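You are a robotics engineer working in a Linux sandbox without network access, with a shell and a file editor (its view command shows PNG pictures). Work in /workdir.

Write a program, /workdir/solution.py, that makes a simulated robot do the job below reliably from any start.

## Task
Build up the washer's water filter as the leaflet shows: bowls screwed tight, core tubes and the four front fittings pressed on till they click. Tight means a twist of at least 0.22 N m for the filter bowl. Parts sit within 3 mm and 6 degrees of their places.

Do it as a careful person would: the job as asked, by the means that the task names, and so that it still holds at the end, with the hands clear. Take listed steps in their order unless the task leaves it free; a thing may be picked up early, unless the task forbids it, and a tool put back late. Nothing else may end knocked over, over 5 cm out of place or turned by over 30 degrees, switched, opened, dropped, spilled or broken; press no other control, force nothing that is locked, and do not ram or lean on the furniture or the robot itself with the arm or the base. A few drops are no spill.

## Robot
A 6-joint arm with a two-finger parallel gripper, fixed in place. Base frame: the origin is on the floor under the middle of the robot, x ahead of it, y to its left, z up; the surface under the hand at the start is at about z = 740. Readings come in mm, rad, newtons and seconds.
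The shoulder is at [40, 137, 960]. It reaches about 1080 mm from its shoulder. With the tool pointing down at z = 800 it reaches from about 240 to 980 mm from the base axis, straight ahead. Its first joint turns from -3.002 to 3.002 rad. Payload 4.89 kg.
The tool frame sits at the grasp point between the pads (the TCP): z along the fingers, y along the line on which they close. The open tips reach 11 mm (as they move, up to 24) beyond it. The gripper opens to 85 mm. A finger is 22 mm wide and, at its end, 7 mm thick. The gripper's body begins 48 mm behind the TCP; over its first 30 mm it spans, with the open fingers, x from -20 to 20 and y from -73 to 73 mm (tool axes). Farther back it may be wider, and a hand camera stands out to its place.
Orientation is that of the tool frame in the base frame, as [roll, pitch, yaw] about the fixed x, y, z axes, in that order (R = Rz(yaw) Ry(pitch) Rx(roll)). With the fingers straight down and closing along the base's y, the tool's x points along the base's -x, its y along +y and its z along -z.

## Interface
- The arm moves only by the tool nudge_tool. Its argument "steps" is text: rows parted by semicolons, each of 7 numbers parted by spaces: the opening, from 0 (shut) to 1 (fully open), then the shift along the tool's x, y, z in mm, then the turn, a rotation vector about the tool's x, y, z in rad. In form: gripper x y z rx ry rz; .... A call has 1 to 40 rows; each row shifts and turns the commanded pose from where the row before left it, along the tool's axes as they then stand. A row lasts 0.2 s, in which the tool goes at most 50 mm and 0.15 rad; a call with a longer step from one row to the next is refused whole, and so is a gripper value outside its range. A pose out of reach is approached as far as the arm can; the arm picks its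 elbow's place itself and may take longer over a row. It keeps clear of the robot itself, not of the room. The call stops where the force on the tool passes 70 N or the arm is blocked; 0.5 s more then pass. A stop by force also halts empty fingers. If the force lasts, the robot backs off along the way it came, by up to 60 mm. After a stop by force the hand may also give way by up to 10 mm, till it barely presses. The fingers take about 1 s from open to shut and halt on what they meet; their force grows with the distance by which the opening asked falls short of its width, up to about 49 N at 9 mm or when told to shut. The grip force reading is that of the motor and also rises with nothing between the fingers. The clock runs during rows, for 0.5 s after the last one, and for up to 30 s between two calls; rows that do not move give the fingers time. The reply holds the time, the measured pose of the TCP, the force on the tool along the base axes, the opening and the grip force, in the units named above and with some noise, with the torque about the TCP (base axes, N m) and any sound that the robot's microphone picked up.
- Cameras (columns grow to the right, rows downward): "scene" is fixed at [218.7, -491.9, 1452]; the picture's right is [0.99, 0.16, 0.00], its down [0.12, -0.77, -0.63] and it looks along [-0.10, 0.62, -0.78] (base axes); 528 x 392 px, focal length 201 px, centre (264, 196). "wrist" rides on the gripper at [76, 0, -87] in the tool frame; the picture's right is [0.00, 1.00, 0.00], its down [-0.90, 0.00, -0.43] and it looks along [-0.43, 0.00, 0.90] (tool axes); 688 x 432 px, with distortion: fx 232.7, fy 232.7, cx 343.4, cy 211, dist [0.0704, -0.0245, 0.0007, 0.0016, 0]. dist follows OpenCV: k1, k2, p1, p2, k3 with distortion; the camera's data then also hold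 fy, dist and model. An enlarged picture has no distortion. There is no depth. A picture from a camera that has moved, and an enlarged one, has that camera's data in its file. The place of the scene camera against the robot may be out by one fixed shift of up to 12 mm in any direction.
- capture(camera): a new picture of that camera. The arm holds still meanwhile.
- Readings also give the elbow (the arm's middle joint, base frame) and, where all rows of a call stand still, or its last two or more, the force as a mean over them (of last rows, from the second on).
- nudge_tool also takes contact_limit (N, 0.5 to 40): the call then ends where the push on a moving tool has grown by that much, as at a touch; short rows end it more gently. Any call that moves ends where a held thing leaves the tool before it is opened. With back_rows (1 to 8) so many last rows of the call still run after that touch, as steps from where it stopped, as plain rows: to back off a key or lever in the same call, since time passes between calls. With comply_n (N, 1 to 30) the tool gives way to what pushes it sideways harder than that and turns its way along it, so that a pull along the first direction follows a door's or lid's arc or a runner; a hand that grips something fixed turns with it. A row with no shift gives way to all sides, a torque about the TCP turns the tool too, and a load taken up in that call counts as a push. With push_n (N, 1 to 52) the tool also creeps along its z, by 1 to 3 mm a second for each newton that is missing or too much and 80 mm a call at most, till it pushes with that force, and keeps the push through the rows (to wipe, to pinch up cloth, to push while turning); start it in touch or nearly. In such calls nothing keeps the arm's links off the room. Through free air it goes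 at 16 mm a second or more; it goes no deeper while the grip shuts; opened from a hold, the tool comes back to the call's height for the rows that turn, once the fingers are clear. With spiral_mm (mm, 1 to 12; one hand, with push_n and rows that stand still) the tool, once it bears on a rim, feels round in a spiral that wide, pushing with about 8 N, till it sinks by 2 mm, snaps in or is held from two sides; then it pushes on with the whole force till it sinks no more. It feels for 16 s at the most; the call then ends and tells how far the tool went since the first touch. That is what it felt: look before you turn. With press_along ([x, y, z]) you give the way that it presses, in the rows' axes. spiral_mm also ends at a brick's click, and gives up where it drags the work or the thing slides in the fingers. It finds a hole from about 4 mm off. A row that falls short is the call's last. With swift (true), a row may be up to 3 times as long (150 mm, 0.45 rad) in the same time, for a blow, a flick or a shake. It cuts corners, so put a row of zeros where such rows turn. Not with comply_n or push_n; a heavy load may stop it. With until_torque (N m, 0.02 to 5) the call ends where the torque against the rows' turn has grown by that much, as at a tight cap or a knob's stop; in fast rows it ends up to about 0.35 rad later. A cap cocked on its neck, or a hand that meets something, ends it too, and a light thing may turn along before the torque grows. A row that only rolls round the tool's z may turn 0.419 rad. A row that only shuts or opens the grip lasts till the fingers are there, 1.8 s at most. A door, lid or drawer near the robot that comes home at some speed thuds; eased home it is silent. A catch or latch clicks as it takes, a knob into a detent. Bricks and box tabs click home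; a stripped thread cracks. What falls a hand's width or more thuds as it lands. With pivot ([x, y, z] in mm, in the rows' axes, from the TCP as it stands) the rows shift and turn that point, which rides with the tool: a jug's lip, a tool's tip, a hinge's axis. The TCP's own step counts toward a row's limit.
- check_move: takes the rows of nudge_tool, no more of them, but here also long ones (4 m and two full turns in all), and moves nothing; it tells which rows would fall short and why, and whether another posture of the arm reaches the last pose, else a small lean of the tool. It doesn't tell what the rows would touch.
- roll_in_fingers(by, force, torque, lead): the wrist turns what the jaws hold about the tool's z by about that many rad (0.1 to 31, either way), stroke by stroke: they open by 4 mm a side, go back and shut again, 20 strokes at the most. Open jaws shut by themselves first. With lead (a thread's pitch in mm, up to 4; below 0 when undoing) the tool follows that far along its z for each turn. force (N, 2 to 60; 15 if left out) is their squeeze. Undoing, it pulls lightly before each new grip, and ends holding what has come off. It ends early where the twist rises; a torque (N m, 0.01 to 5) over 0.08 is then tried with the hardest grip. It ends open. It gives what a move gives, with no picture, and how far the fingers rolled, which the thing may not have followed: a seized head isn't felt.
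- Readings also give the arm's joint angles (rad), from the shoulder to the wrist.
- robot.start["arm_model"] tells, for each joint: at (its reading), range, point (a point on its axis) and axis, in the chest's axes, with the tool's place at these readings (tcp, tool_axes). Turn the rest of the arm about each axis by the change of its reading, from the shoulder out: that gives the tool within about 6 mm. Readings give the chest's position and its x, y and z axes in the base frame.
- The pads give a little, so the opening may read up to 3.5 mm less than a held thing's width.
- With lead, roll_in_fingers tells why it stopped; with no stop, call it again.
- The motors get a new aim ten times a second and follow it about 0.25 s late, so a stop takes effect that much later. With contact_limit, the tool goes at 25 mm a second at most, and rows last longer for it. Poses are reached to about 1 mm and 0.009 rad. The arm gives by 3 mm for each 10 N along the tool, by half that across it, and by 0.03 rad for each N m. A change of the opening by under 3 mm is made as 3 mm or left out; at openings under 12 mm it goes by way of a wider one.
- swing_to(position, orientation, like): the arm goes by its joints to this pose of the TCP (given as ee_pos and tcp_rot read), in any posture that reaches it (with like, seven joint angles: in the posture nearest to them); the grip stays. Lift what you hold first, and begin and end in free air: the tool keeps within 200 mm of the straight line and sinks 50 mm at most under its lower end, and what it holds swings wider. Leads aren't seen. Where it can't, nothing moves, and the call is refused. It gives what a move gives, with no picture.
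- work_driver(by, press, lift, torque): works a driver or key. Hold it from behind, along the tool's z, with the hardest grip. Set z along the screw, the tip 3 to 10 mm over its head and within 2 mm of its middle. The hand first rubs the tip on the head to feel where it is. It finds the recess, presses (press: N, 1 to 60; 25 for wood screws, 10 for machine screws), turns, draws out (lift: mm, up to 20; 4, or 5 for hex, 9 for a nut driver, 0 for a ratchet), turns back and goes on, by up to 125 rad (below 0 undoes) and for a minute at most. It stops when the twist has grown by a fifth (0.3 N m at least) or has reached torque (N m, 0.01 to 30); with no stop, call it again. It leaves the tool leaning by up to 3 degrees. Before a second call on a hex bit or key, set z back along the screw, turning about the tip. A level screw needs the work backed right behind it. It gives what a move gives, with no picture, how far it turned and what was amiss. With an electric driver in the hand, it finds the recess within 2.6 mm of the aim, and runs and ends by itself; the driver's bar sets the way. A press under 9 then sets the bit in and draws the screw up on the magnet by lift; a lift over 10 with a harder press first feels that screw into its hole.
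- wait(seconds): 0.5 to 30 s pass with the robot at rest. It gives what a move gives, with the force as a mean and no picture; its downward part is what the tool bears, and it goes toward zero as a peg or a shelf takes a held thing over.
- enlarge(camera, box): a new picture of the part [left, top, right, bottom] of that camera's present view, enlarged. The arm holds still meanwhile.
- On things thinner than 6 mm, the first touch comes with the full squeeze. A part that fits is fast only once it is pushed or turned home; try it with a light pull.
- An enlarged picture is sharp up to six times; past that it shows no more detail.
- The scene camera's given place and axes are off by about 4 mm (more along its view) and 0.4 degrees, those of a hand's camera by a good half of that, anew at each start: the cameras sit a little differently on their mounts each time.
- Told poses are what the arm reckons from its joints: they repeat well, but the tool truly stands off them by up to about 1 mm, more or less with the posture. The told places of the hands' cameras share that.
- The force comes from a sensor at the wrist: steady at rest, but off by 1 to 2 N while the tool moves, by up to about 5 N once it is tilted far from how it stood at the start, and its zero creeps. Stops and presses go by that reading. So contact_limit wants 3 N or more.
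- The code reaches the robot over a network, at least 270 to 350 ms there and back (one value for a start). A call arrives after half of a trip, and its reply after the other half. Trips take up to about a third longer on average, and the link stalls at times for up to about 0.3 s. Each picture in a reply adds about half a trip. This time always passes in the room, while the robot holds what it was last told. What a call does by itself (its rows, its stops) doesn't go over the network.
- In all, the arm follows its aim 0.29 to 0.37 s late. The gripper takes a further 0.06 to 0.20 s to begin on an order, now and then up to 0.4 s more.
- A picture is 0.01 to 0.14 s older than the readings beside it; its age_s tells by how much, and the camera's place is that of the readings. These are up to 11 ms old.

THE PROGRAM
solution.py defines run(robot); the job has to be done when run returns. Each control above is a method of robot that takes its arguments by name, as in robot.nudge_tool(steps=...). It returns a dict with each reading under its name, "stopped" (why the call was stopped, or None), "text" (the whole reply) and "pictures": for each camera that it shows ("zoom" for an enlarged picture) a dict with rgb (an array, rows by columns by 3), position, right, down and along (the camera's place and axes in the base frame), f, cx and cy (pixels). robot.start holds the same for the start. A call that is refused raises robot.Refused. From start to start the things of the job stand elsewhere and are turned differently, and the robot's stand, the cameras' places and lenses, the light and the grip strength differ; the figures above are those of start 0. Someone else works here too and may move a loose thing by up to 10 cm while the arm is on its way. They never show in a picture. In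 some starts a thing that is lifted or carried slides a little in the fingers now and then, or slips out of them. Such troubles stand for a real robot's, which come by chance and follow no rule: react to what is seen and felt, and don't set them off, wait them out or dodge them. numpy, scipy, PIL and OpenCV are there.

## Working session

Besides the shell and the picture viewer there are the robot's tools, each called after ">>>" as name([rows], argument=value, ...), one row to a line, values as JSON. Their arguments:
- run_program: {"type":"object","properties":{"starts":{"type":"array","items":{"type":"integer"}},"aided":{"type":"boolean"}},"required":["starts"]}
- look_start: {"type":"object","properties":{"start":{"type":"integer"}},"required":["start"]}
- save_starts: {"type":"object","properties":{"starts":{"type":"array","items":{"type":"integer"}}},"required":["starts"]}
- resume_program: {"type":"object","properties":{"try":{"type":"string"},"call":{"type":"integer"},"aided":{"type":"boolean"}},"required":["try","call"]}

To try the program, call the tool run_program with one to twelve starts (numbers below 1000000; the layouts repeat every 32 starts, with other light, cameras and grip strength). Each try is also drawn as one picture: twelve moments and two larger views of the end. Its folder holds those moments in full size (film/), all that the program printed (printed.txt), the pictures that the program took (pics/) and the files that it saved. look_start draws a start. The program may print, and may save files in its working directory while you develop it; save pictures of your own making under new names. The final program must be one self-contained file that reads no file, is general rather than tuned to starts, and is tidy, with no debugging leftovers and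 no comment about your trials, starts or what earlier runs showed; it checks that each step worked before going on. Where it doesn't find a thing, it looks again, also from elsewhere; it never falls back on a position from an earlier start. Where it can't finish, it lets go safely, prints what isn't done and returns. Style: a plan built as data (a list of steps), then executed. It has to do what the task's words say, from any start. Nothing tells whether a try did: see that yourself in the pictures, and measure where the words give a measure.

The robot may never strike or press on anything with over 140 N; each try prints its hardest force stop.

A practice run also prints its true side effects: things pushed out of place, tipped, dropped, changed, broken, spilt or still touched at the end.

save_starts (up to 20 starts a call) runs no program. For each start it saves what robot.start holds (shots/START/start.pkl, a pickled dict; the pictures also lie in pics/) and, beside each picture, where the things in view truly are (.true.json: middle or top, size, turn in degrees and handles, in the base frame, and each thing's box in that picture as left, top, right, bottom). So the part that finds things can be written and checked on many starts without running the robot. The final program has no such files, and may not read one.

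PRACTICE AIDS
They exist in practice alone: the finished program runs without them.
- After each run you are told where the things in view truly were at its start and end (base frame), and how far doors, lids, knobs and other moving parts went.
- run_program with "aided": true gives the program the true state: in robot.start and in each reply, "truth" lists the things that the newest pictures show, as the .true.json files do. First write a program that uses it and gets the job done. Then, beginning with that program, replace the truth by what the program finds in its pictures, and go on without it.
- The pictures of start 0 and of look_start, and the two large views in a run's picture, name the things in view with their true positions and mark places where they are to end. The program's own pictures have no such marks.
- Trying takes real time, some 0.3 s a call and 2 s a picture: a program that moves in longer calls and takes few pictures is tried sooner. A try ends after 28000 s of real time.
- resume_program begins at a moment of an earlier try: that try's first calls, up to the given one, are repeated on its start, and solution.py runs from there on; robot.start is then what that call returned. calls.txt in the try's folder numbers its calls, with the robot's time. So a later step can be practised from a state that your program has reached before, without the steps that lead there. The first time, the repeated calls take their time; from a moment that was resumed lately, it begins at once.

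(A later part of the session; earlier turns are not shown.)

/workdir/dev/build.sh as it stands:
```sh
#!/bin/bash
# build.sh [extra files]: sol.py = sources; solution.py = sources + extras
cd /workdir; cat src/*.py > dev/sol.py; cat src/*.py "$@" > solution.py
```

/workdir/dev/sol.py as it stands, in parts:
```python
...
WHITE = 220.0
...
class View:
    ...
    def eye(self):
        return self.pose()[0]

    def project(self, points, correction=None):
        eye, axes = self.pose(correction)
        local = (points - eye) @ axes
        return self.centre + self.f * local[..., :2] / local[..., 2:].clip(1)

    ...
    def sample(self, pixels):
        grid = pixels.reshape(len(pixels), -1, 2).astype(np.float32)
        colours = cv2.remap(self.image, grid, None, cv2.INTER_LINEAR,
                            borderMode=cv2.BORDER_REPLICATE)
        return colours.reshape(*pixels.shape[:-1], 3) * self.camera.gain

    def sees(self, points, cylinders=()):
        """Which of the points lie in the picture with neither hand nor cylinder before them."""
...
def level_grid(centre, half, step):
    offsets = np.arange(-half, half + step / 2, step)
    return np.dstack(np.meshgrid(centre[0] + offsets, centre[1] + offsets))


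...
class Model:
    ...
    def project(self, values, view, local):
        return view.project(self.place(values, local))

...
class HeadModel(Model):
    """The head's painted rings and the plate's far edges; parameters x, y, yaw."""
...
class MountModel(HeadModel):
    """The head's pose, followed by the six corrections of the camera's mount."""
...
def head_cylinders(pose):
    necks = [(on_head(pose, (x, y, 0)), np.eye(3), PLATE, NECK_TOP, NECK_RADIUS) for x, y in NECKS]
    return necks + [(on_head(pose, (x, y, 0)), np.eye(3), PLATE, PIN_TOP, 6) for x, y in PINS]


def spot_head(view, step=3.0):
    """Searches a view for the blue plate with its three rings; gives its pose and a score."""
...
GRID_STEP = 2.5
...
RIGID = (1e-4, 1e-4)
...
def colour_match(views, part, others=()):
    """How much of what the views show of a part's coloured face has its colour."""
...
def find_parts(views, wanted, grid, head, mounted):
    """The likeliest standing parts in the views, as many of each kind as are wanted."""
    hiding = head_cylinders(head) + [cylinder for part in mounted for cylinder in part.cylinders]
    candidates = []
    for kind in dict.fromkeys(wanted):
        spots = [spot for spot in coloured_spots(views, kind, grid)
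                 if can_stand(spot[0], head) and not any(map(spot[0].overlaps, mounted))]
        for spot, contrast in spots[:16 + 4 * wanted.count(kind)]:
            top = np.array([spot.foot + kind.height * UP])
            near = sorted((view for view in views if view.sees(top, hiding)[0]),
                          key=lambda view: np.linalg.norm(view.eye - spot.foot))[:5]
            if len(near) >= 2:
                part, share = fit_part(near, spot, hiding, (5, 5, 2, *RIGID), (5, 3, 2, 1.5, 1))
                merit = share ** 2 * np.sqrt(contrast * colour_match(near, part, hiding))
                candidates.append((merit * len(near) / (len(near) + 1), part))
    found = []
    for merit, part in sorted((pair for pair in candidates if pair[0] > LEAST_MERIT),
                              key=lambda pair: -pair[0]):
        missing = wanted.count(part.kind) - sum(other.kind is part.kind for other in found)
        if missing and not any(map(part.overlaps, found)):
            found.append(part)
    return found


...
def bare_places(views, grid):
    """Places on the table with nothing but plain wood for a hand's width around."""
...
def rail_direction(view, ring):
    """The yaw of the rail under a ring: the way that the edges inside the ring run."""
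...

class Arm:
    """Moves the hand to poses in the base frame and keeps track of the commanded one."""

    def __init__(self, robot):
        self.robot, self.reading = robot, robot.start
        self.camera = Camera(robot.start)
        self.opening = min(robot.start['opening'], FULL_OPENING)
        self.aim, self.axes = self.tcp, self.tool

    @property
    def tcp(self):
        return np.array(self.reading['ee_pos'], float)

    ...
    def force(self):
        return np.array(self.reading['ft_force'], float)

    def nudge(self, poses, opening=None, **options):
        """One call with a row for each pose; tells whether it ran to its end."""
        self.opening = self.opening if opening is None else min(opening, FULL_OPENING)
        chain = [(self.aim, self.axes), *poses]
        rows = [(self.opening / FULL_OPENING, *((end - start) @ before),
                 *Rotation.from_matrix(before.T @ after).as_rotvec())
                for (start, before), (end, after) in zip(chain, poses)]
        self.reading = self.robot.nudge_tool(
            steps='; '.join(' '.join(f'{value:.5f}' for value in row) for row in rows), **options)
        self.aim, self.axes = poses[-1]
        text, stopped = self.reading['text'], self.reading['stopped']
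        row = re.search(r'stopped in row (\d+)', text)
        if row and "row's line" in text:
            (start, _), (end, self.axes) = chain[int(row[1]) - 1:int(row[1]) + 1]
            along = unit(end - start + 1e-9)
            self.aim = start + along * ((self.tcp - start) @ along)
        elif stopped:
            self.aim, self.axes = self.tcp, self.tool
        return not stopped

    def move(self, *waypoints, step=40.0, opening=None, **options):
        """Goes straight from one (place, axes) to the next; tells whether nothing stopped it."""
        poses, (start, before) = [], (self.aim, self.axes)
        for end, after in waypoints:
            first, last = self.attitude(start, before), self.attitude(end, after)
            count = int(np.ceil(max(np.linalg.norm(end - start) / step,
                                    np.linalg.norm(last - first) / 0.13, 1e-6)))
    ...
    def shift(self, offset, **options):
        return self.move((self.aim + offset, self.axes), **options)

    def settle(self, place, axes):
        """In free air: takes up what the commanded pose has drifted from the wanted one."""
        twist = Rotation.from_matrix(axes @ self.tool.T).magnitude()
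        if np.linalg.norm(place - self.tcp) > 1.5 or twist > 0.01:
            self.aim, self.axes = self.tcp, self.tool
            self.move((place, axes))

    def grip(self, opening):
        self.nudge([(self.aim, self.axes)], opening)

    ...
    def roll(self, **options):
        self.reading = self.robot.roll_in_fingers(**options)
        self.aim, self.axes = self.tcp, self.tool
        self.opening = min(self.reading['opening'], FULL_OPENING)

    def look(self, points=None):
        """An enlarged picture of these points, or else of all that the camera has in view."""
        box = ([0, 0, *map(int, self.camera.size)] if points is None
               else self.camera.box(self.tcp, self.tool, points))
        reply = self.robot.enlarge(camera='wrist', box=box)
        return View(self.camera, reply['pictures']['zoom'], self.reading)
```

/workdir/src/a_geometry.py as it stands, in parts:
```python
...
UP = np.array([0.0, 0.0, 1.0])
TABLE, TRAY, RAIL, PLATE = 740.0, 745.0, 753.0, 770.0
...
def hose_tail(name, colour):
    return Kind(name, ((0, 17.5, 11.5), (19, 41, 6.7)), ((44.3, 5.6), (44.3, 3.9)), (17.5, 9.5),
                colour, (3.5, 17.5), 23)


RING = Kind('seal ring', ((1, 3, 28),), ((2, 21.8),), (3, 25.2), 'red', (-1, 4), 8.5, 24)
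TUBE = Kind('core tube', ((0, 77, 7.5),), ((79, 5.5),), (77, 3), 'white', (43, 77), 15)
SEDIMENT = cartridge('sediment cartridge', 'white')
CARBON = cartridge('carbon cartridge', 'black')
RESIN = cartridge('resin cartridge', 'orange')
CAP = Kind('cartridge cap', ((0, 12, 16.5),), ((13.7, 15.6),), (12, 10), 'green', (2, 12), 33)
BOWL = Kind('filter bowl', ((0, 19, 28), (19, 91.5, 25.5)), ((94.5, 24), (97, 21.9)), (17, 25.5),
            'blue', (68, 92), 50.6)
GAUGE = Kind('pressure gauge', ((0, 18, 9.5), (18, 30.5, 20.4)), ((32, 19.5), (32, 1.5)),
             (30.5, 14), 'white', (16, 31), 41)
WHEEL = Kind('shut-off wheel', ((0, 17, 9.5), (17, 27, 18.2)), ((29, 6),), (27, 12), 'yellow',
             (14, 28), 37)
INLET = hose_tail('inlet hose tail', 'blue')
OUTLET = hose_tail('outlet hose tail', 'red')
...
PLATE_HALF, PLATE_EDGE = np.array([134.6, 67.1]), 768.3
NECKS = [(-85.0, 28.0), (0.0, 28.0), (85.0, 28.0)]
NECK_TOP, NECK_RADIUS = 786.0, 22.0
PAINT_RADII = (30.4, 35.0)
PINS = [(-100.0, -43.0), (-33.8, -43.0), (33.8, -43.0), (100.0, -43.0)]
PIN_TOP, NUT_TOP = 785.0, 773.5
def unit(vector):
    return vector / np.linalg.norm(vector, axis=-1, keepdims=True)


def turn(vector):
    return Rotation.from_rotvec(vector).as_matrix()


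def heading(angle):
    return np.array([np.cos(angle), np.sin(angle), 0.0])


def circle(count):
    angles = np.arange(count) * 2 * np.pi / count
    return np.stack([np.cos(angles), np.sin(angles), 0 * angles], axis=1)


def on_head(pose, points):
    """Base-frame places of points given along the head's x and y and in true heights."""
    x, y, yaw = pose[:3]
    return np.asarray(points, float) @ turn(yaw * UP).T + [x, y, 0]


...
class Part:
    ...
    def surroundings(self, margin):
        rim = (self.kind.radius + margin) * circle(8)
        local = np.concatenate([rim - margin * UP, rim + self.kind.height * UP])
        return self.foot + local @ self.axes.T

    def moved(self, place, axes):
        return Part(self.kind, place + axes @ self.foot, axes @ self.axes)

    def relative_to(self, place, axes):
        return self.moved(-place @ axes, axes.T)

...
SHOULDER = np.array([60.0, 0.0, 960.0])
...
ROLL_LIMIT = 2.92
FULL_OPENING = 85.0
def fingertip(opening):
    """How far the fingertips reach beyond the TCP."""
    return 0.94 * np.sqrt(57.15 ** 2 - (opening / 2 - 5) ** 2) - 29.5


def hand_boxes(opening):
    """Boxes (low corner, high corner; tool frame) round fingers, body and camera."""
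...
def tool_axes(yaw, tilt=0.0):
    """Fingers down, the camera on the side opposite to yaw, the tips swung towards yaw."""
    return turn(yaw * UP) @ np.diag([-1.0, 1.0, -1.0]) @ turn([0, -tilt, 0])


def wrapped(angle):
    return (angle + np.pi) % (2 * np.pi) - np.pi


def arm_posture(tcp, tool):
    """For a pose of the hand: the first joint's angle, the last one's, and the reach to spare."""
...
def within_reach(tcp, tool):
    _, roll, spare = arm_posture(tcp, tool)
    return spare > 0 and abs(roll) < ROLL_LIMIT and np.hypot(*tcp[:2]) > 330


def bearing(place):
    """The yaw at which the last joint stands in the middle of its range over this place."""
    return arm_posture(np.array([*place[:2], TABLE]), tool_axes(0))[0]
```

```bash
cd /workdir && python - <<'E'
p='src/a_geometry.py'; s=open(p).read()
s=s.replace("(44.3, 3.9)), (17.5, 9.5),","(44.3, 3.9)), (5, 8),").replace("(97, 21.9)), (17, 25.5),","(97, 21.9)), (9, 25),")
open(p,'w').write(s)
p='src/c_finding.py'; s=open(p).read()
s=s.replace("""            top = np.array([spot.foot + kind.height * UP])
            near = sorted((view for view in views if view.sees(top, hiding)[0]),""","""            ends = np.array([spot.foot + UP, spot.foot + kind.height * UP])
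            near = sorted((view for view in views if view.sees(ends, hiding).any()),""")
open(p,'w').write(s)

p='src/d_arm.py'; s=open(p).read()
a=s.index("    def settle("); b=s.index("    def grip(")
s=s[:a]+'''    def settle(self):
        """In free air: comes to rest, and takes up any drift of the commanded pose."""
        self.rest()
        place, axes = self.aim, self.axes
        twist = Rotation.from_matrix(axes @ self.tool.T).magnitude()
        if np.linalg.norm(place - self.tcp) > 1.8 or twist > 0.012:
            self.aim, self.axes = self.tcp, self.tool
            self.move((place, axes), (place, axes), (place, axes))

'''+s[b:]
s=s.replace("        self.aim, self.axes = self.tcp, self.tool\n\n    @property\n    def tcp","        self.aim, self.axes = self.tcp, self.tool\n        self.heard = ''\n\n    @property\n    def tcp")
s=s.replace("""        elif stopped:
            self.aim, self.axes = self.tcp, self.tool
        return not stopped
""","""        elif stopped:
            self.aim, self.axes = self.tcp, self.tool
        self.listen()
        return not stopped

    def listen(self):
        self.heard += ' '.join(re.findall(r'heard: (.*)', self.reading['text']))
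        if 'left the tool' in (self.reading['stopped'] or ''):
            raise Trouble('the part slipped out of the fingers')
""")
s=s.replace("""        self.opening = min(self.reading['opening'], FULL_OPENING)

    def look""","""        self.opening = min(self.reading['opening'], FULL_OPENING)
        self.listen()

    def look""")
s=s.replace("""class Arm:
""","""class Trouble(Exception):
    \"\"\"Something did not go as it should.\"\"\"


class Arm:
""")
s=s.replace("""    def look(self, points=None):
        \"\"\"An enlarged picture of these points, or else of all that the camera has in view.\"\"\"
        box = ([0, 0, *map(int, self.camera.size)] if points is None
               else self.camera.box(self.tcp, self.tool, points))
""","""    def look(self, points=None):
        \"\"\"An enlarged picture of these points, or else of the view ahead of the fingers.\"\"\"
        box = ([int(edge) for edge in np.tile(self.camera.size, 2) * (0.11, 0, 0.89, 0.78)]
               if points is None else self.camera.box(self.tcp, self.tool, points))
""")
open(p,'w').write(s)
E
cat > src/e_scene.py <<'E'


# ----------------------------------------------------------- what stands where

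@dataclass(frozen=True)
class Step:
    """One part to go onto the head."""
    kind: Kind
    spot: tuple             # its place, along the head's x and y
    entry: float            # the height of its foot as it meets what it goes onto
    home: float             # the height of its foot in the end
    fastening: str          # 'lay', 'slip', 'click' or 'screw'

    def __str__(self):
        return f'{self.kind.name} at {self.spot[0]:+.0f} mm along the head'


class Scene:
    """What is known of the head, the parts on it and the parts that stand about."""

    def __init__(self):
        self.head = None
        self.mounted, self.loose, self.bare = [], [], np.zeros((0, 2))

    def in_place(self, step, height=None):
        return Part(step.kind, on_head(self.head, (*step.spot, height or step.home)))

    def parts(self, besides=None):
        return [part for part in self.loose if part is not besides] + [
            self.in_place(step) for step in self.mounted if step is not besides]

    def cylinders(self, besides=None):
        return head_cylinders(self.head) + [
            cylinder for part in self.parts(besides) for cylinder in part.cylinders]

    def obstacles(self, besides=None):
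        """Points on everything that the hand has to keep off."""
        plate = np.mgrid[-1:1:28j, -1:1:15j, 1:2].reshape(3, -1).T * [*PLATE_HALF, PLATE]
        points = [on_head(self.head, plate)]
        for foot, axes, low, high, radius in self.cylinders(besides):
            points += [foot + (height * UP + radius * circle(20)) @ axes.T
                       for height in np.arange(high + 3, low, -9)]
            points.append(foot + (high * UP + radius / 2 * circle(8)) @ axes.T)
        return np.concatenate(points)

    def tallest(self, start, end):
        """The height of the tallest thing near the way from start to end."""
        if self.head is None:
            return TABLE + 200
        points, way = self.obstacles(), (end - start)[:2]
        offsets = points[:, :2] - start[:2]
        along = (offsets @ way / (way @ way + 1e-9)).clip(0, 1)
        near = np.linalg.norm(offsets - along[:, None] * way, axis=1) < 130
        return points[near, 2].max(initial=PLATE)

    def free_place(self, near):
        """The nearest bare place on the table that is easily reached and has room around it."""
        places = self.bare[abs(np.linalg.norm(self.bare - SHOULDER[:2], axis=1) - 640) < 160]
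        for part in self.loose:
            places = places[np.linalg.norm(places - part.foot[:2], axis=1) > 110]
        if not len(places):
            raise Trouble('no free place on the table')
        return np.array([*places[np.linalg.norm(places - near[:2], axis=1).argmin()], TABLE])


def clearance(points, tcp, tool, opening):
    """How far the hand stays from the nearest of these points, up to 15 mm."""
    local = (points[np.linalg.norm(points - tcp, axis=1) < 200] - tcp) @ tool
    boxes = hand_boxes(opening)[:, :, None]
    outside = np.maximum(boxes[:, 0] - local, local - boxes[:, 1]).clip(0)
    return np.linalg.norm(outside, axis=2).min(initial=15)


def grasp_point(part, tool):
    """Where the TCP goes to take a standing part with the hand turned like this."""
    low, high = part.kind.grip
    half, lean = (high - low) / 2, np.arccos(min(-tool[2, 2], 1))
    dip = max(half * np.cos(lean) + 11 * np.sin(lean) - half, 0)
    return (part.foot + (low + half + dip) * UP + part.kind.beside * tool[:, 1]
            - (fingertip(part.kind.width) - half) * tool[:, 2])


def open_width(kind):
    return kind.width + (10 if kind is RING else 18)


def choose_grasp(part, points, liked_yaw, period=2 * np.pi):
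    """The hand's axes for taking a part: upright if that reaches, and clear of the points."""
    options = []
    for tilt in (0, 0.3, -0.3, -0.5, -0.7, -0.85, -1):
        for yaw in liked_yaw + np.radians(np.arange(0, 360, 6)):
            tool = tool_axes(yaw, tilt)
            tcp = grasp_point(part, tool)
            if within_reach(tcp, tool) and within_reach(tcp + 60 * UP, tool):
                room = clearance(points, tcp, tool, open_width(part.kind))
                amiss = abs(wrapped((yaw - liked_yaw) * 2 * np.pi / period)) * 2 * np.pi / period
                options.append((room - 2 * amiss - 5 * abs(tilt), room, tool))
        roomy = [option for option in options if option[1] > 4]
        if roomy and tilt <= 0:
            return max(roomy, key=lambda option: option[0])[2]
    options = [option for option in options if option[1] > 0]
    if not options:
        raise Trouble(f'no way to take the {part.kind.name}')
    return max(options, key=lambda option: option[1])[2]


def way_up(place, axes, height):
    """Waypoints from a pose up to a height: straight up, then inwards where the reach ends."""
    waypoints, top = [], place
    while top[2] < height and within_reach(top + 5 * UP, axes):
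        top = top + 5 * UP
    if top[2] > place[2]:
        waypoints.append((top, axes))
    if top[2] < height:
        top, inwards = np.array([*top[:2], height]), unit((SHOULDER - top) * [1, 1, 0])
        while arm_posture(top, axes)[2] < 0:
            top = top + 5 * inwards
        waypoints.append((top, axes))
    return waypoints
E
cat > src/f_job.py <<'E'


# --------------------------------------------------------------------- the job

TIGHT = 0.35                # N m; the task asks for 0.22 at least
HARDEST_PUSH = 54.0
BORNE_OUT = 0.42            # the least share of a part's edges that a close picture must show
CLOSE_WINDOWS = (4, 3, 2, 1.5, 1, 0.7)


class Job:
    def __init__(self, robot, plan):
        self.arm, self.scene, self.plan = Arm(robot), Scene(), plan
        self.held = None    # the part in the fingers, in the tool's frame

    # ---- getting about

    def in_hand(self):
        return self.held.moved(self.arm.tcp, self.arm.tool)

    def travel(self, place, axes, opening=None):
        """Goes to a pose in free air, over everything that stands on the way."""
        arm = self.arm
        hanging = 25 if self.held is None else 20 + arm.tcp[2] - self.in_hand().foot[2]
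        height = self.scene.tallest(arm.aim, place) + hanging + 20
        if not arm.move(*way_up(arm.aim, arm.axes, height), *way_up(place, axes, height)[::-1],
                        (place, axes), opening=opening):
            raise Trouble(f"the arm was stopped: {arm.reading['stopped']}")
        arm.settle()

    def lower(self, depth, step):
        """Goes down by depth at the most; tells whether it touched something."""
        return depth > 0.2 and not self.arm.shift(-depth * UP, step=step, contact_limit=4)

    # ---- looking

    def find_head(self):
        """Finds the head, and calibrates the camera's mount and white on it."""
        for azimuth in (0.4, 0, 0.8, -0.4, 1.2):
            self.travel(SHOULDER + 650 * heading(azimuth) + 90 * UP, tool_axes(azimuth),
                        FULL_OPENING)
            pose, score = spot_head(self.arm.look())
            if score > 0.45 and self.calibrate(pose):
                return
        raise Trouble('the filter head was not found')

    def calibrate(self, pose):
        camera, middle, views = self.arm.camera, bearing(pose), []
        for *offset, yaw in ((0, 0, 950, -2.1), (0, 0, 880, -1.05), (0, -100, 950, 0),
                             (-60, 100, 950, 0), (50, 0, 950, 0), (0, 0, 880, 1.05),
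                             (0, 0, 950, 2.1)):
            self.arm.move((on_head((*pose[:2], middle), offset), tool_axes(middle + yaw)))
            self.arm.settle()
            views.append(self.arm.look(head_surroundings(pose)))
        camera.correction = np.zeros(6)
        values, shares = align(views, MountModel(camera), [*pose, *camera.correction],
                               (10, 10, 0.1, 4, 4, 4, 0.008, 0.008, 0.008),
                               (10, 8, 6, 4, 3, 2, 1, 0.7, 0.7))
        if not np.median(shares) > 0.6:
            return False
        self.scene.head = values[:3]
        paint = on_head(values, (*NECKS[0], PLATE) + np.mean(PAINT_RADII) * circle(48))
        whites = [view.sample(view.project(paint))[view.sees(paint, self.scene.cylinders())]
                  for view in views]
        camera.gain = (WHITE / np.median(np.concatenate(whites), axis=0)).astype(np.float32)
        return True

    def track_head(self):
        """Measures the head anew from where the hand is: it lies loose on the table."""
        scene = self.scene
        view = self.arm.look(head_surroundings(scene.head))
        parts = scene.parts() + ([self.in_hand()] if self.held else [])
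        model = HeadModel(cylinder for part in parts for cylinder in part.cylinders)
        for windows in ((2, 1.5, 1, 0.7), (12, 8, 6, 4, 3, 2, 1, 0.7)):
            pose, (share,) = align([view], model, scene.head, (5, 5, 0.04), windows)
            if share > 0.6:
                scene.head = pose
                return
        raise Trouble('the head is not where it was')

    def survey(self, sideways=0.0):
        """Looks over the table from three arcs and notes every part that is still to go on."""
        scene, views = self.scene, []
        middle = np.arctan2(*(scene.head[:2] - SHOULDER[:2])[::-1]) + sideways
        for distance, tilt, sweep in ((560, 0, np.linspace(0.6, -0.6, 5)),
                                      (710, 0.15, np.linspace(-0.7, 0.7, 6)),
                                      (850, 0.35, np.linspace(0.5, -0.6, 6))):
            for azimuth in middle + sweep:
                self.travel(SHOULDER + distance * heading(azimuth) + 30 * UP,
                            tool_axes(azimuth, tilt), FULL_OPENING)
                views.append(self.arm.look())
        grid = level_grid(scene.head, 560, GRID_STEP)
        wanted = [step.kind for step in self.plan if step not in scene.mounted]
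        scene.loose = find_parts(views, wanted, grid, scene.head,
                                 [scene.in_place(step) for step in scene.mounted])
        scene.bare = bare_places(views, grid)

    def refit_loose(self, part, view):
        """Updates a loose part from a close view, which must bear it out."""
        fitted, share = fit_part([view], part, self.scene.cylinders(besides=part),
                                 (4, 4, 0.1, *RIGID), CLOSE_WINDOWS)
        if not (share > BORNE_OUT and colour_match([view], fitted) > 0.15):
            raise Trouble(f'the {part.kind.name} is not where it was')
        part.foot = fitted.foot

    def check_neighbours(self, view):
        for part in self.scene.loose:
            fitted, share = fit_part([view], part, self.scene.cylinders(besides=part),
                                     (2, 2, 1, *RIGID), (2, 1.5, 1))
            whole = view.sees(part.surroundings(3), self.scene.cylinders(besides=part)).mean() > 0.9
            if whole and share < 0.33:
                raise Trouble(f'the {part.kind.name} is not where it was')

    def refit_held(self):
        """Measures how the part sits in the fingers; it may have slid down in them."""
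        arm, part = self.arm, self.in_hand()
        sliding = part.moved(-12 * UP, np.eye(3))
        view = arm.look(np.concatenate([part.surroundings(8), sliding.surroundings(8)]))
        fits = [fit_part([view], part.moved(slide * arm.tool[:, 2], np.eye(3)), (),
                         (0.15, 0.3, 3, 0.003, 0.003), (3, 2, 1.5, 1, 0.7),
                         frame=arm.tool, pivot=np.mean(part.kind.grip))
                for slide in (0, 5, 10, 15, 20)]
        part, share = max(fits, key=lambda fit: np.nan_to_num(fit[1]))
        if not share > BORNE_OUT:
            raise Trouble(f'the {part.kind.name} sits askew in the fingers')
        self.held = part.relative_to(arm.tcp, arm.tool)

    def height_on_head(self, step):
        """How high the step's part stands on its place; None if it is not seen there."""
        self.rise_over(step)
        self.track_head()
        view = self.arm.look(self.scene.in_place(step, step.home + 6).surroundings(14))
        others = self.scene.cylinders(besides=step)
        fits = [fit_part([view], self.scene.in_place(step, height), others,
                         (0.1, 0.1, 3, *RIGID), (3, 2, 1.5, 1, 0.7))
                for height in step.home + np.array([0, 5, 10, 15])]
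        part, share = max(fits, key=lambda fit: np.nan_to_num(fit[1]))
        return part.foot[2] if share > BORNE_OUT else None

    def rise_over(self, step, room=25):
        part = self.scene.in_place(step, step.entry if step.fastening == 'screw' else None)
        top = max(part.foot[2] + part.kind.height, step.entry + 10)
        self.travel(np.array([*part.foot[:2], top + room + 24]), self.axes_over(step))

    def axes_over(self, step):
        """Upright axes of the hand over a place, with the camera before the head if it can be."""
        part, points = self.scene.in_place(step), self.scene.obstacles(besides=step)
        if step.kind is RING:
            points = points[points[:, 2] > NECK_TOP + 5]
        options = []
        for amiss in sorted(np.radians(np.arange(-180, 180, 5)), key=abs):
            tool = tool_axes(self.scene.head[2] + np.pi / 2 + amiss)
            tcp = grasp_point(part, tool)
            if abs(arm_posture(tcp, tool)[1]) < ROLL_LIMIT - 0.05:
                beyond = np.linalg.norm(points[:, :2] - part.foot[:2], axis=1) > 35
                room = clearance(points[beyond], tcp, tool, step.kind.width + 10)
                options.append((min(room, 6) - 2 * abs(amiss), tool))
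        return max(options, key=lambda option: option[0])[1]

    # ---- taking and putting down

    def fetch(self, step):
        """Takes a part for this step with the hand upright, first bringing it nearer if need be."""
        scene = self.scene
        for sideways in (0, 0.12, -0.12):
            if not any(part.kind is step.kind for part in scene.loose):
                self.survey(sideways)
        parts = [part for part in scene.loose if part.kind is step.kind]
        if not parts:
            raise Trouble(f'no {step.kind.name} was found')
        part = min(parts, key=lambda part: np.linalg.norm(part.foot[:2] - SHOULDER[:2]))
        liked_yaw = scene.head[2] + np.pi / 2
        self.take(part, liked_yaw)
        if self.arm.axes[2, 2] > -0.999:
            self.take(self.put_down(), liked_yaw)

    def take(self, part, liked_yaw):
        arm, kind, scene = self.arm, part.kind, self.scene
        part.foot[2] = min(TABLE, TRAY, RAIL if kind is RING else TRAY, PLATE,
                           key=lambda level: abs(level - part.foot[2]))
        tool = choose_grasp(part, scene.obstacles(besides=part), liked_yaw)
        over = kind.height - kind.grip[0] + 10
        grasp = grasp_point(part, tool)
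        high = way_up(grasp, tool, max(grasp[2] + over + 40, scene.tallest(grasp, grasp) + 45))
        self.travel(*high[-1], open_width(kind))
        view = arm.look()
        self.refit_loose(part, view)
        self.check_neighbours(view)
        if kind is RING and part.foot[2] > TRAY + 4:
            tool = choose_grasp(part, scene.obstacles(besides=part), rail_direction(view, part),
                                period=np.pi)
            arm.move((arm.aim, tool))
        if not arm.move((grasp_point(part, tool) + over * UP, tool), step=5, contact_limit=4):
            raise Trouble(f'something is in the way over the {kind.name}')
        self.refit_loose(part, arm.look(part.surroundings(14)))
        grasp = grasp_point(part, tool)
        arm.move((np.array([*grasp[:2], arm.aim[2]]), tool))
        if self.lower(arm.aim[2] - grasp[2], step=3):
            if arm.tcp[2] > grasp[2] + 5:
                raise Trouble(f'the fingers met something beside the {kind.name}')
            arm.shift((1 + fingertip(kind.width) - fingertip(arm.opening)) * UP)
        self.refit_loose(part, arm.look(part.surroundings(10)))
        arm.grip(0)
        held = part.relative_to(arm.tcp, arm.tool)
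        held.foot[1] = -kind.beside
        if abs(arm.reading['opening'] - kind.width) > 4:
            arm.grip(open_width(kind))
            raise Trouble(f'the fingers did not close on the {kind.name}')
        self.held = held
        scene.loose.remove(part)
        arm.shift(25 * UP, step=8)

    def put_down(self):
        """Stands the held part on a free place of the table; gives it as it stands there."""
        arm, place = self.arm, self.scene.free_place(self.arm.tcp)
        axes = turn((bearing(place) - bearing(arm.tcp)) * UP) @ arm.axes
        self.travel(place + 35 * UP - axes @ self.held.foot, axes)
        if not self.lower(40, step=2):
            raise Trouble('the table was not felt')
        part = Part(self.held.kind, np.array([*self.in_hand().foot[:2], TABLE]))
        self.let_go(open_width(part.kind))
        self.scene.loose.append(part)
        arm.shift((part.kind.height - part.kind.grip[0] + 10) * UP, step=8)
        return part

    def let_go(self, opening):
        """Eases off until the hand bears on nothing, and opens it."""
        arm = self.arm
        if np.linalg.norm(arm.aim - arm.tcp) > 1.5:
            arm.move((arm.tcp + 0.1 * (arm.aim - arm.tcp), arm.axes), step=4)
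        self.held = None
        arm.grip(opening)

    # ---- mounting

    def line_up(self, step, gap):
        """Measures head and held part, and holds the part's foot a gap over its entry."""
        self.refit_held()
        self.track_head()
        target = self.scene.in_place(step, step.entry + gap).foot
        for _ in range(2):
            error = target - self.in_hand().foot
            if np.linalg.norm(error[:2]) > 0.4 or abs(error[2]) > 1:
                if not self.arm.shift(error, step=4, contact_limit=4):
                    return

    def bring(self, step):
        """Carries the held part over its place and lowers it until it rests."""
        arm, axes = self.arm, self.axes_over(step)
        self.travel(self.scene.in_place(step, step.entry + 32).foot - axes @ self.held.foot, axes)
        self.line_up(step, 4)
        arm.heard = ''
        if step.kind is RING:
            if not self.lower(10, step=1):
                raise Trouble('the neck was not felt')
            return
        for feel_round in (False, True):
            if feel_round:
                arm.shift((step.entry + 12 - min(self.in_hand().foot[2], step.entry)) * UP, step=4)
                self.line_up(step, 3)
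            if self.slide_on(step):
                return
        arm.rest(3, push_n=8, spiral_mm=3)
        if not self.slide_on(step):
            raise Trouble(f'the {step.kind.name} does not go onto its place')

    def slide_on(self, step):
        """Lowers the part until it meets something; tells whether it got past every rim."""
        rims = (step.entry, NECK_TOP) if step.entry > NECK_TOP + 20 > step.home else (step.entry,)
        for rim in rims:
            if (self.lower(self.in_hand().foot[2] - rim - 3, step=4)
                    or self.lower(self.in_hand().foot[2] - rim + 6, step=1.2)):
                break
        else:
            self.lower(self.in_hand().foot[2] - step.home + 3, step=1.5)
        rest = NECK_TOP - 1.5 if step.fastening == 'screw' else step.home + 5
        return self.in_hand().foot[2] < rest

    def press(self, force, depth):
        """Pushes down in short steps, giving way sideways, until a click, a force or a depth."""
        arm = self.arm
        unloaded, start = arm.force * (1, 1, 0), arm.tcp[2]
        while 'snap' not in arm.heard and arm.force[2] < force and start - arm.tcp[2] < depth:
            sideways = (0.12 * (arm.force - unloaded)[:2]).clip(-1, 1)
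            if not arm.shift(np.array([*sideways, -2]), step=1.2):
                break

    def press_from_above(self, step, force):
        """Presses on a mounted part's top with the fingertips."""
        arm, kind = self.arm, step.kind
        opening = 2 * (kind.marks[0][1] + 1.5) if kind is RING else 0
        part = self.scene.in_place(step)
        top = max(part.foot[2] + kind.height, NECK_TOP + 6) + fingertip(opening)
        self.travel(np.array([*part.foot[:2], top + 18]), self.axes_over(step), opening)
        arm.heard = ''
        self.lower(arm.aim[2] - fingertip(opening) - part.foot[2] - kind.height + 3, step=2)
        self.press(force, depth=16)
        arm.shift(30 * UP, step=8)

    def screw(self, step):
        """Turns the bowl that is between the fingers down its thread until it is tight."""
        for _ in range(3):
            self.arm.roll(by=24, force=25, torque=TIGHT, lead=3)
            if 'torque asked' in self.arm.reading['text']:
                return True
        return False

    def mount(self, step):
        """Puts the held part on and fastens it; tells whether the fastening was felt to take."""
        arm, fast = self.arm, True
        self.bring(step)
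        if step.fastening == 'click':
            self.press(HARDEST_PUSH, depth=8)
            fast = 'snap' in arm.heard
        elif step.fastening == 'slip':
            self.press(8, depth=6)
        self.let_go(step.kind.width + 8)
        self.scene.mounted.append(step)
        if step.fastening == 'screw':
            fast = self.screw(step)
        arm.shift((step.kind.height - step.kind.grip[0] + 8) * UP, step=8)
        if step.fastening == 'lay':
            self.press_from_above(step, 6)
        return fast

    def fasten_again(self, step):
        """Has another go at a part that stands on its place but is not home."""
        arm, scene = self.arm, self.scene
        if step.fastening != 'screw':
            self.press_from_above(step, HARDEST_PUSH if step.fastening == 'click' else 15)
            return step.fastening != 'click' or 'snap' in arm.heard
        height = self.height_on_head(step) or step.home
        grasp = grasp_point(scene.in_place(step, height), arm.axes)
        arm.grip(step.kind.width + 10)
        if self.lower(arm.aim[2] - grasp[2], step=4):
            raise Trouble('the fingers met something beside the bowl')
        fast = self.screw(step)
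        arm.shift(45 * UP, step=8)
        return fast

    def carry_out(self, step):
        """Does one step and checks it; tells whether it is done."""
        fast = False
        for _ in range(7):
            try:
                if step in self.scene.mounted:
                    fast = self.fasten_again(step) or fast
                else:
                    self.fetch(step)
                    fast = self.mount(step)
                height = self.height_on_head(step)
                if height is None:
                    self.scene.mounted.remove(step)
                    raise Trouble(f'the {step.kind.name} is not on its place')
                if fast and abs(height - step.home) < 2:
                    return True
                print(f'{step}: not home yet')
            except Trouble as trouble:
                print(f'{step}: {trouble}')
                self.recover()
        return False

    def make_safe(self):
        """Backs off upwards and puts down whatever the hand still holds."""
        arm = self.arm
        if self.held and arm.reading['opening'] < self.held.kind.width - 5:
            self.held = None
        arm.shift(20 * UP, step=5)
        if self.held:
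            self.put_down()

    def recover(self):
        self.make_safe()
        self.survey()


def head_surroundings(pose):
    return on_head(pose, [(x, y, PLATE) for x in (-145, 145) for y in (-78, 78)])
E
cat > src/g_plan.py <<'E'


# -------------------------------------------------------------------- the plan

TUBE_TOP = 849.0
PLAN = [
    *(Step(RING, neck, NECK_TOP, PLATE, 'lay') for neck in NECKS),
    *(Step(TUBE, neck, 782, PLATE, 'click') for neck in NECKS),
    *(Step(kind, neck, TUBE_TOP, PLATE, 'slip')
      for kind, neck in zip((SEDIMENT, CARBON, RESIN), NECKS)),
    *(Step(CAP, neck, TUBE_TOP, 840, 'slip') for neck in NECKS),
    *(Step(BOWL, neck, 854, 774, 'screw') for neck in NECKS),
    Step(GAUGE, PINS[1], PIN_TOP, NUT_TOP, 'click'),
    Step(WHEEL, PINS[2], PIN_TOP, NUT_TOP, 'click'),
    Step(INLET, PINS[0], PIN_TOP, NUT_TOP, 'click'),
    Step(OUTLET, PINS[3], PIN_TOP, NUT_TOP, 'click'),
]


def run(robot):
    job, left = Job(robot, PLAN), list(PLAN)
    try:
        job.find_head()
        job.survey()
        while left and job.carry_out(left[0]):
            left.pop(0)
        job.make_safe()
        job.travel(np.array([*job.scene.head[:2], 1000]), tool_axes(bearing(job.scene.head)))
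    except (Trouble, robot.Refused) as trouble:
        print(f'stopped: {trouble}')
    for step in left:
        print(f'not done: {step}')
    if not left:
        print('the filter is built up')
E
cat > dev/h_log.py <<'E'


# ---- development logging
import pickle, traceback
_L=open('log.txt','w'); _N=[0]; _T=[[]]; _V=[]
def _log(*a): _L.write(' '.join(map(str,a))+'\n'); _L.flush()
np.set_printoptions(precision=2,suppress=True,linewidth=200)
class _R:
    def __init__(s,r): s.r=r; s.start=r.start; s.Refused=r.Refused; s.t=0
    def __getattr__(s,k):
        def f(**kw):
            import sys
            who=[]; fr=sys._getframe(1)
            while fr and len(who)<3:
                if fr.f_code.co_name not in('nudge','move','shift','<genexpr>','look','<listcomp>') : who.append(fr.f_code.co_name)
                fr=fr.f_back
            r=getattr(s.r,k)(**kw); _N[0]+=1
            if r.get('truth'): _T[0]=r['truth']
            if k=='enlarge': _log(f'#{_N[0]} look',who[0]); return r
            s.t=r['t']
            ex=[l for l in r['text'].split('\n') if l.split(':')[0] not in ('t','ee_pos','tcp_rot','ft_force','wrist_torque','opening','grasp_force','joint angles','elbow','chest position','chest axes',"joints allow a turn about the tool's z of") and not l.startswith('mean')]
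            ex=' | '.join(ex).replace("the force on the tool changed by as much as was asked; the commanded pose now lies on the row's line, as far along as the tool got",'TOUCH')
            _log(f"#{_N[0]} {r['t']:.0f}s",'<'.join(who),r['ee_pos'],'F',r['ft_force'],'o',r['opening'],ex[:330])
            return r
        return f
def _true(kind,foot):
    c=[t for t in _T[0] if t['name']==kind.name]
    if not c: return ''
    t=min(c,key=lambda t:np.linalg.norm(np.array([*t['centre'][:2],t['foot_top_z'][0]])-foot))
    return f"true-est {np.array([*t['centre'][:2],t['foot_top_z'][0]])-foot} tilt {t['tilt']}"
_fit=fit_part
def fit_part(views,part,others,spread,windows,**k):
    import sys
    p,sh=_fit(views,part,others,spread,windows,**k); who=sys._getframe(1).f_code.co_name
    if who!='find_parts' and not(who=='check_neighbours' and not sh<.45): _log('     fit',who,part.kind.name,p.foot,'moved',p.foot-part.foot,f'lean {np.degrees(p.lean):.1f} share {sh:.2f} col {colour_match(views,p):.2f}',_true(part.kind,p.foot) if sh>.4 else '')
    return p,sh
_align=align
def align(views,model,guess,spread,windows):
    v,sh=_align(views,model,guess,spread,windows)
    if isinstance(model,HeadModel): _log('     head',v[:2],f'{np.degrees(v[2]):.2f}',v[3:],sh)
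    return v,sh
_find=find_parts
def find_parts(views,wanted,*a):
    F=_find(views,wanted,*a); _log('     found',len(F),'of',len(wanted),[(p.kind.name[:8],*p.foot.round().tolist()) for p in F]); return F
_look=Arm.look
def look(s,points=None):
    v=_look(s,points); _V.append((_N[0],v.tcp,v.opening,s.camera.correction,s.camera.gain)); return v
Arm.look=look
_co=Job.carry_out
def carry_out(s,step):
    _log('=====',step,'call',_N[0]); ok=_co(s,step); _log('     done',ok,_true(step.kind,s.scene.in_place(step).foot))
    pickle.dump((s.scene.head,_V),open('views.pkl','wb')); return ok
Job.carry_out=carry_out
_print=print
def print(*a): _print(f'#{_N[0]}',*a); _log('!!!',*a)
_run=run
def run(robot):
    try: _run(_R(robot))
    except Exception: print(traceback.format_exc()[-900:])
E
dev/build.sh dev/h_log.py; python -c "
import sys; sys.path.insert(0,'dev')
import sol"
```

```text
(no output)
```

>>> run_program(starts=[0,4], aided=true)

```text
start 0: the program ran to its end; ended at 1724 s after 945 calls; force stops 0; side effects: none; picture: runs/024_start0/film.png
truly, at the start (base frame, mm): filter head middle [626.0, 263.0, 763.0], turned 34.0 degrees; seal ring middle [339.0, 481.0, 755.0], turned -45.0 degrees; sediment cartridge middle [615.0, 516.0, 780.0], turned -45.0 degrees; cartridge cap middle [442.0, 583.0, 752.0], turned -45.0 degrees; seal ring middle [399.0, 421.0, 755.0], turned -45.0 degrees; carbon cartridge middle [495.0, 636.0, 780.0], turned -45.0 degrees; cartridge cap middle [502.0, 523.0, 752.0], turned -45.0 degrees; seal ring middle [459.0, 361.0, 755.0], turned -45.0 degrees; resin cartridge middle [555.0, 576.0, 780.0], turned -45.0 degrees; cartridge cap middle [562.0, 463.0, 752.0], turned -45.0 degrees; core tube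 middle [392.0, 534.0, 784.0], turned -45.0 degrees; filter bowl middle [916.0, 194.0, 793.0], turned -45.0 degrees; core tube middle [452.0, 474.0, 784.0], turned -45.0 degrees; filter bowl middle [976.0, 134.0, 793.0], turned -45.0 degrees; core tube middle [513.0, 414.0, 784.0], turned -45.0 degrees; filter bowl middle [1036.0, 74.0, 793.0], turned -45.0 degrees
truly, at the end (base frame, mm): filter head middle [624.0, 269.0, 763.0], turned 38.0 degrees; seal ring middle [674.0, 344.0, 772.0], turned 35.0 degrees; sediment cartridge middle [540.0, 238.0, 805.0], turned -40.0 degrees; cartridge cap middle [674.0, 343.0, 847.0], turned -40.0 degrees; seal ring middle [606.0, 290.0, 772.0], turned -146.0 degrees; carbon cartridge middle [606.0, 290.0, 805.0], turned -40.0 degrees; cartridge cap middle [606.0, 290.0, 847.0], turned -40.0 degrees; resin cartridge middle [674.0, 343.0, 805.0], turned -40.0 degrees; cartridge cap middle [540.0, 238.0, 847.0], turned -44.0 degrees; filter bowl middle [540.0, 238.0, 822.0], turned -54.0 degrees; filter bowl middle [976.0, 134.0, 793.0], turned -45.0 degrees; filter bowl middle [1036.0, 74.0, 793.0], turned -45.0 degrees; inlet hose tail middle [785.0, 42.0, 767.0], turned -45.0 degrees; outlet hose tail middle [951.0, 10.0, 767.0], turned -45.0 degrees; pressure gauge middle [838.0, -50.0, 761.0], turned -2.0 degrees; shut-off wheel middle [852.0, 110.0, 759.0], turned -45.0 degrees
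#366 cartridge cap at -85 mm along the head: the cartridge cap is not where it was
#532 filter bowl at -85 mm along the head: not home yet
#547 filter bowl at +0 mm along the head: the filter bowl is not where it was
#602 filter bowl at +0 mm along the head: the filter bowl is not where it was
#659 filter bowl at +0 mm along the head: the filter bowl is not where it was
#714 filter bowl at +0 mm along the head: the filter bowl is not where it was
#777 filter bowl at +0 mm along the head: the filter bowl is not where it was
#834 filter bowl at +0 mm along the head: the filter bowl is not where it was
#890 filter bowl at +0 mm along the head: the filter bowl is not where it was
#945 not done: filter bowl at +0 mm along the head
#945 not done: filter bowl at +85 mm along the head
#945 not done: pressure gauge at -34 mm along the head
#945 not done: shut-off wheel at +34 mm along the head
#945 not done: inlet hose tail at -100 mm along the head
#945 not done: outlet hose tail at +100 mm along the head

start 4: the program ran to its end; ended at 1144 s after 619 calls; force stops 0; side effects: none; picture: runs/024_start4/film.png
truly, at the start (base frame, mm): filter head middle [711.0, 161.0, 763.0], turned 46.0 degrees; seal ring middle [410.0, 410.0, 755.0], turned -45.0 degrees; sediment cartridge middle [686.0, 446.0, 780.0], turned -45.0 degrees; cartridge cap middle [512.0, 513.0, 752.0], turned -45.0 degrees; seal ring middle [470.0, 350.0, 755.0], turned -45.0 degrees; carbon cartridge middle [565.0, 566.0, 780.0], turned -45.0 degrees; cartridge cap middle [573.0, 453.0, 752.0], turned -45.0 degrees; seal ring middle [530.0, 290.0, 755.0], turned -45.0 degrees; resin cartridge middle [626.0, 506.0, 780.0], turned -45.0 degrees; cartridge cap middle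 [633.0, 393.0, 752.0], turned -45.0 degrees; core tube middle [463.0, 463.0, 784.0], turned -45.0 degrees; filter bowl middle [986.0, 124.0, 793.0], turned -45.0 degrees; core tube middle [523.0, 403.0, 784.0], turned -45.0 degrees; filter bowl middle [1046.0, 64.0, 793.0], turned -45.0 degrees; core tube middle [583.0, 343.0, 784.0], turned -45.0 degrees; filter bowl middle [1107.0, 4.0, 793.0], turned -45.0 degrees
truly, at the end (base frame, mm): filter head middle [711.0, 161.0, 763.0], turned 46.0 degrees; seal ring middle [632.0, 119.0, 772.0], turned 45.0 degrees; sediment cartridge middle [686.0, 446.0, 780.0], turned -45.0 degrees; cartridge cap middle [512.0, 513.0, 752.0], turned -45.0 degrees; seal ring middle [691.0, 180.0, 772.0], turned 47.0 degrees; carbon cartridge middle [565.0, 566.0, 780.0], turned -45.0 degrees; cartridge cap middle [573.0, 453.0, 752.0], turned -45.0 degrees; seal ring middle [750.0, 242.0, 772.0], turned 46.0 degrees; resin cartridge middle [626.0, 506.0, 780.0], turned -45.0 degrees; cartridge cap middle [633.0, 393.0, 752.0], turned -45.0 degrees; core tube middle [463.0, 463.0, 784.0], turned -45.0 degrees; filter bowl middle [986.0, 124.0, 793.0], turned -45.0 degrees; core tube middle [523.0, 403.0, 784.0], turned -45.0 degrees; filter bowl middle [1046.0, 64.0, 793.0], turned -45.0 degrees; core tube middle [583.0, 343.0, 784.0], turned -45.0 degrees; filter bowl middle [1107.0, 4.0, 793.0], turned -45.0 degrees
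#181 core tube at -85 mm along the head: the core tube is not where it was
#243 core tube at -85 mm along the head: the core tube is not where it was
#305 core tube at -85 mm along the head: the core tube is not where it was
#371 core tube at -85 mm along the head: the core tube is not where it was
#435 core tube at -85 mm along the head: the core tube is not where it was
#498 core tube at -85 mm along the head: the core tube is not where it was
#562 core tube at -85 mm along the head: the core tube is not where it was
#619 not done: core tube at -85 mm along the head
#619 not done: core tube at +0 mm along the head
#619 not done: core tube at +85 mm along the head
#619 not done: sediment cartridge at -85 mm along the head
#619 not done: carbon cartridge at +0 mm along the head
#619 not done: resin cartridge at +85 mm along the head
#619 not done: cartridge cap at -85 mm along the head
#619 not done: cartridge cap at +0 mm along the head
#619 not done: cartridge cap at +85 mm along the head
#619 not done: filter bowl at -85 mm along the head
#619 not done: filter bowl at +0 mm along the head
#619 not done: filter bowl at +85 mm along the head
#619 not done: pressure gauge at -34 mm along the head
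#619 not done: shut-off wheel at +34 mm along the head
#619 not done: inlet hose tail at -100 mm along the head
#619 not done: outlet hose tail at +100 mm along the head
```

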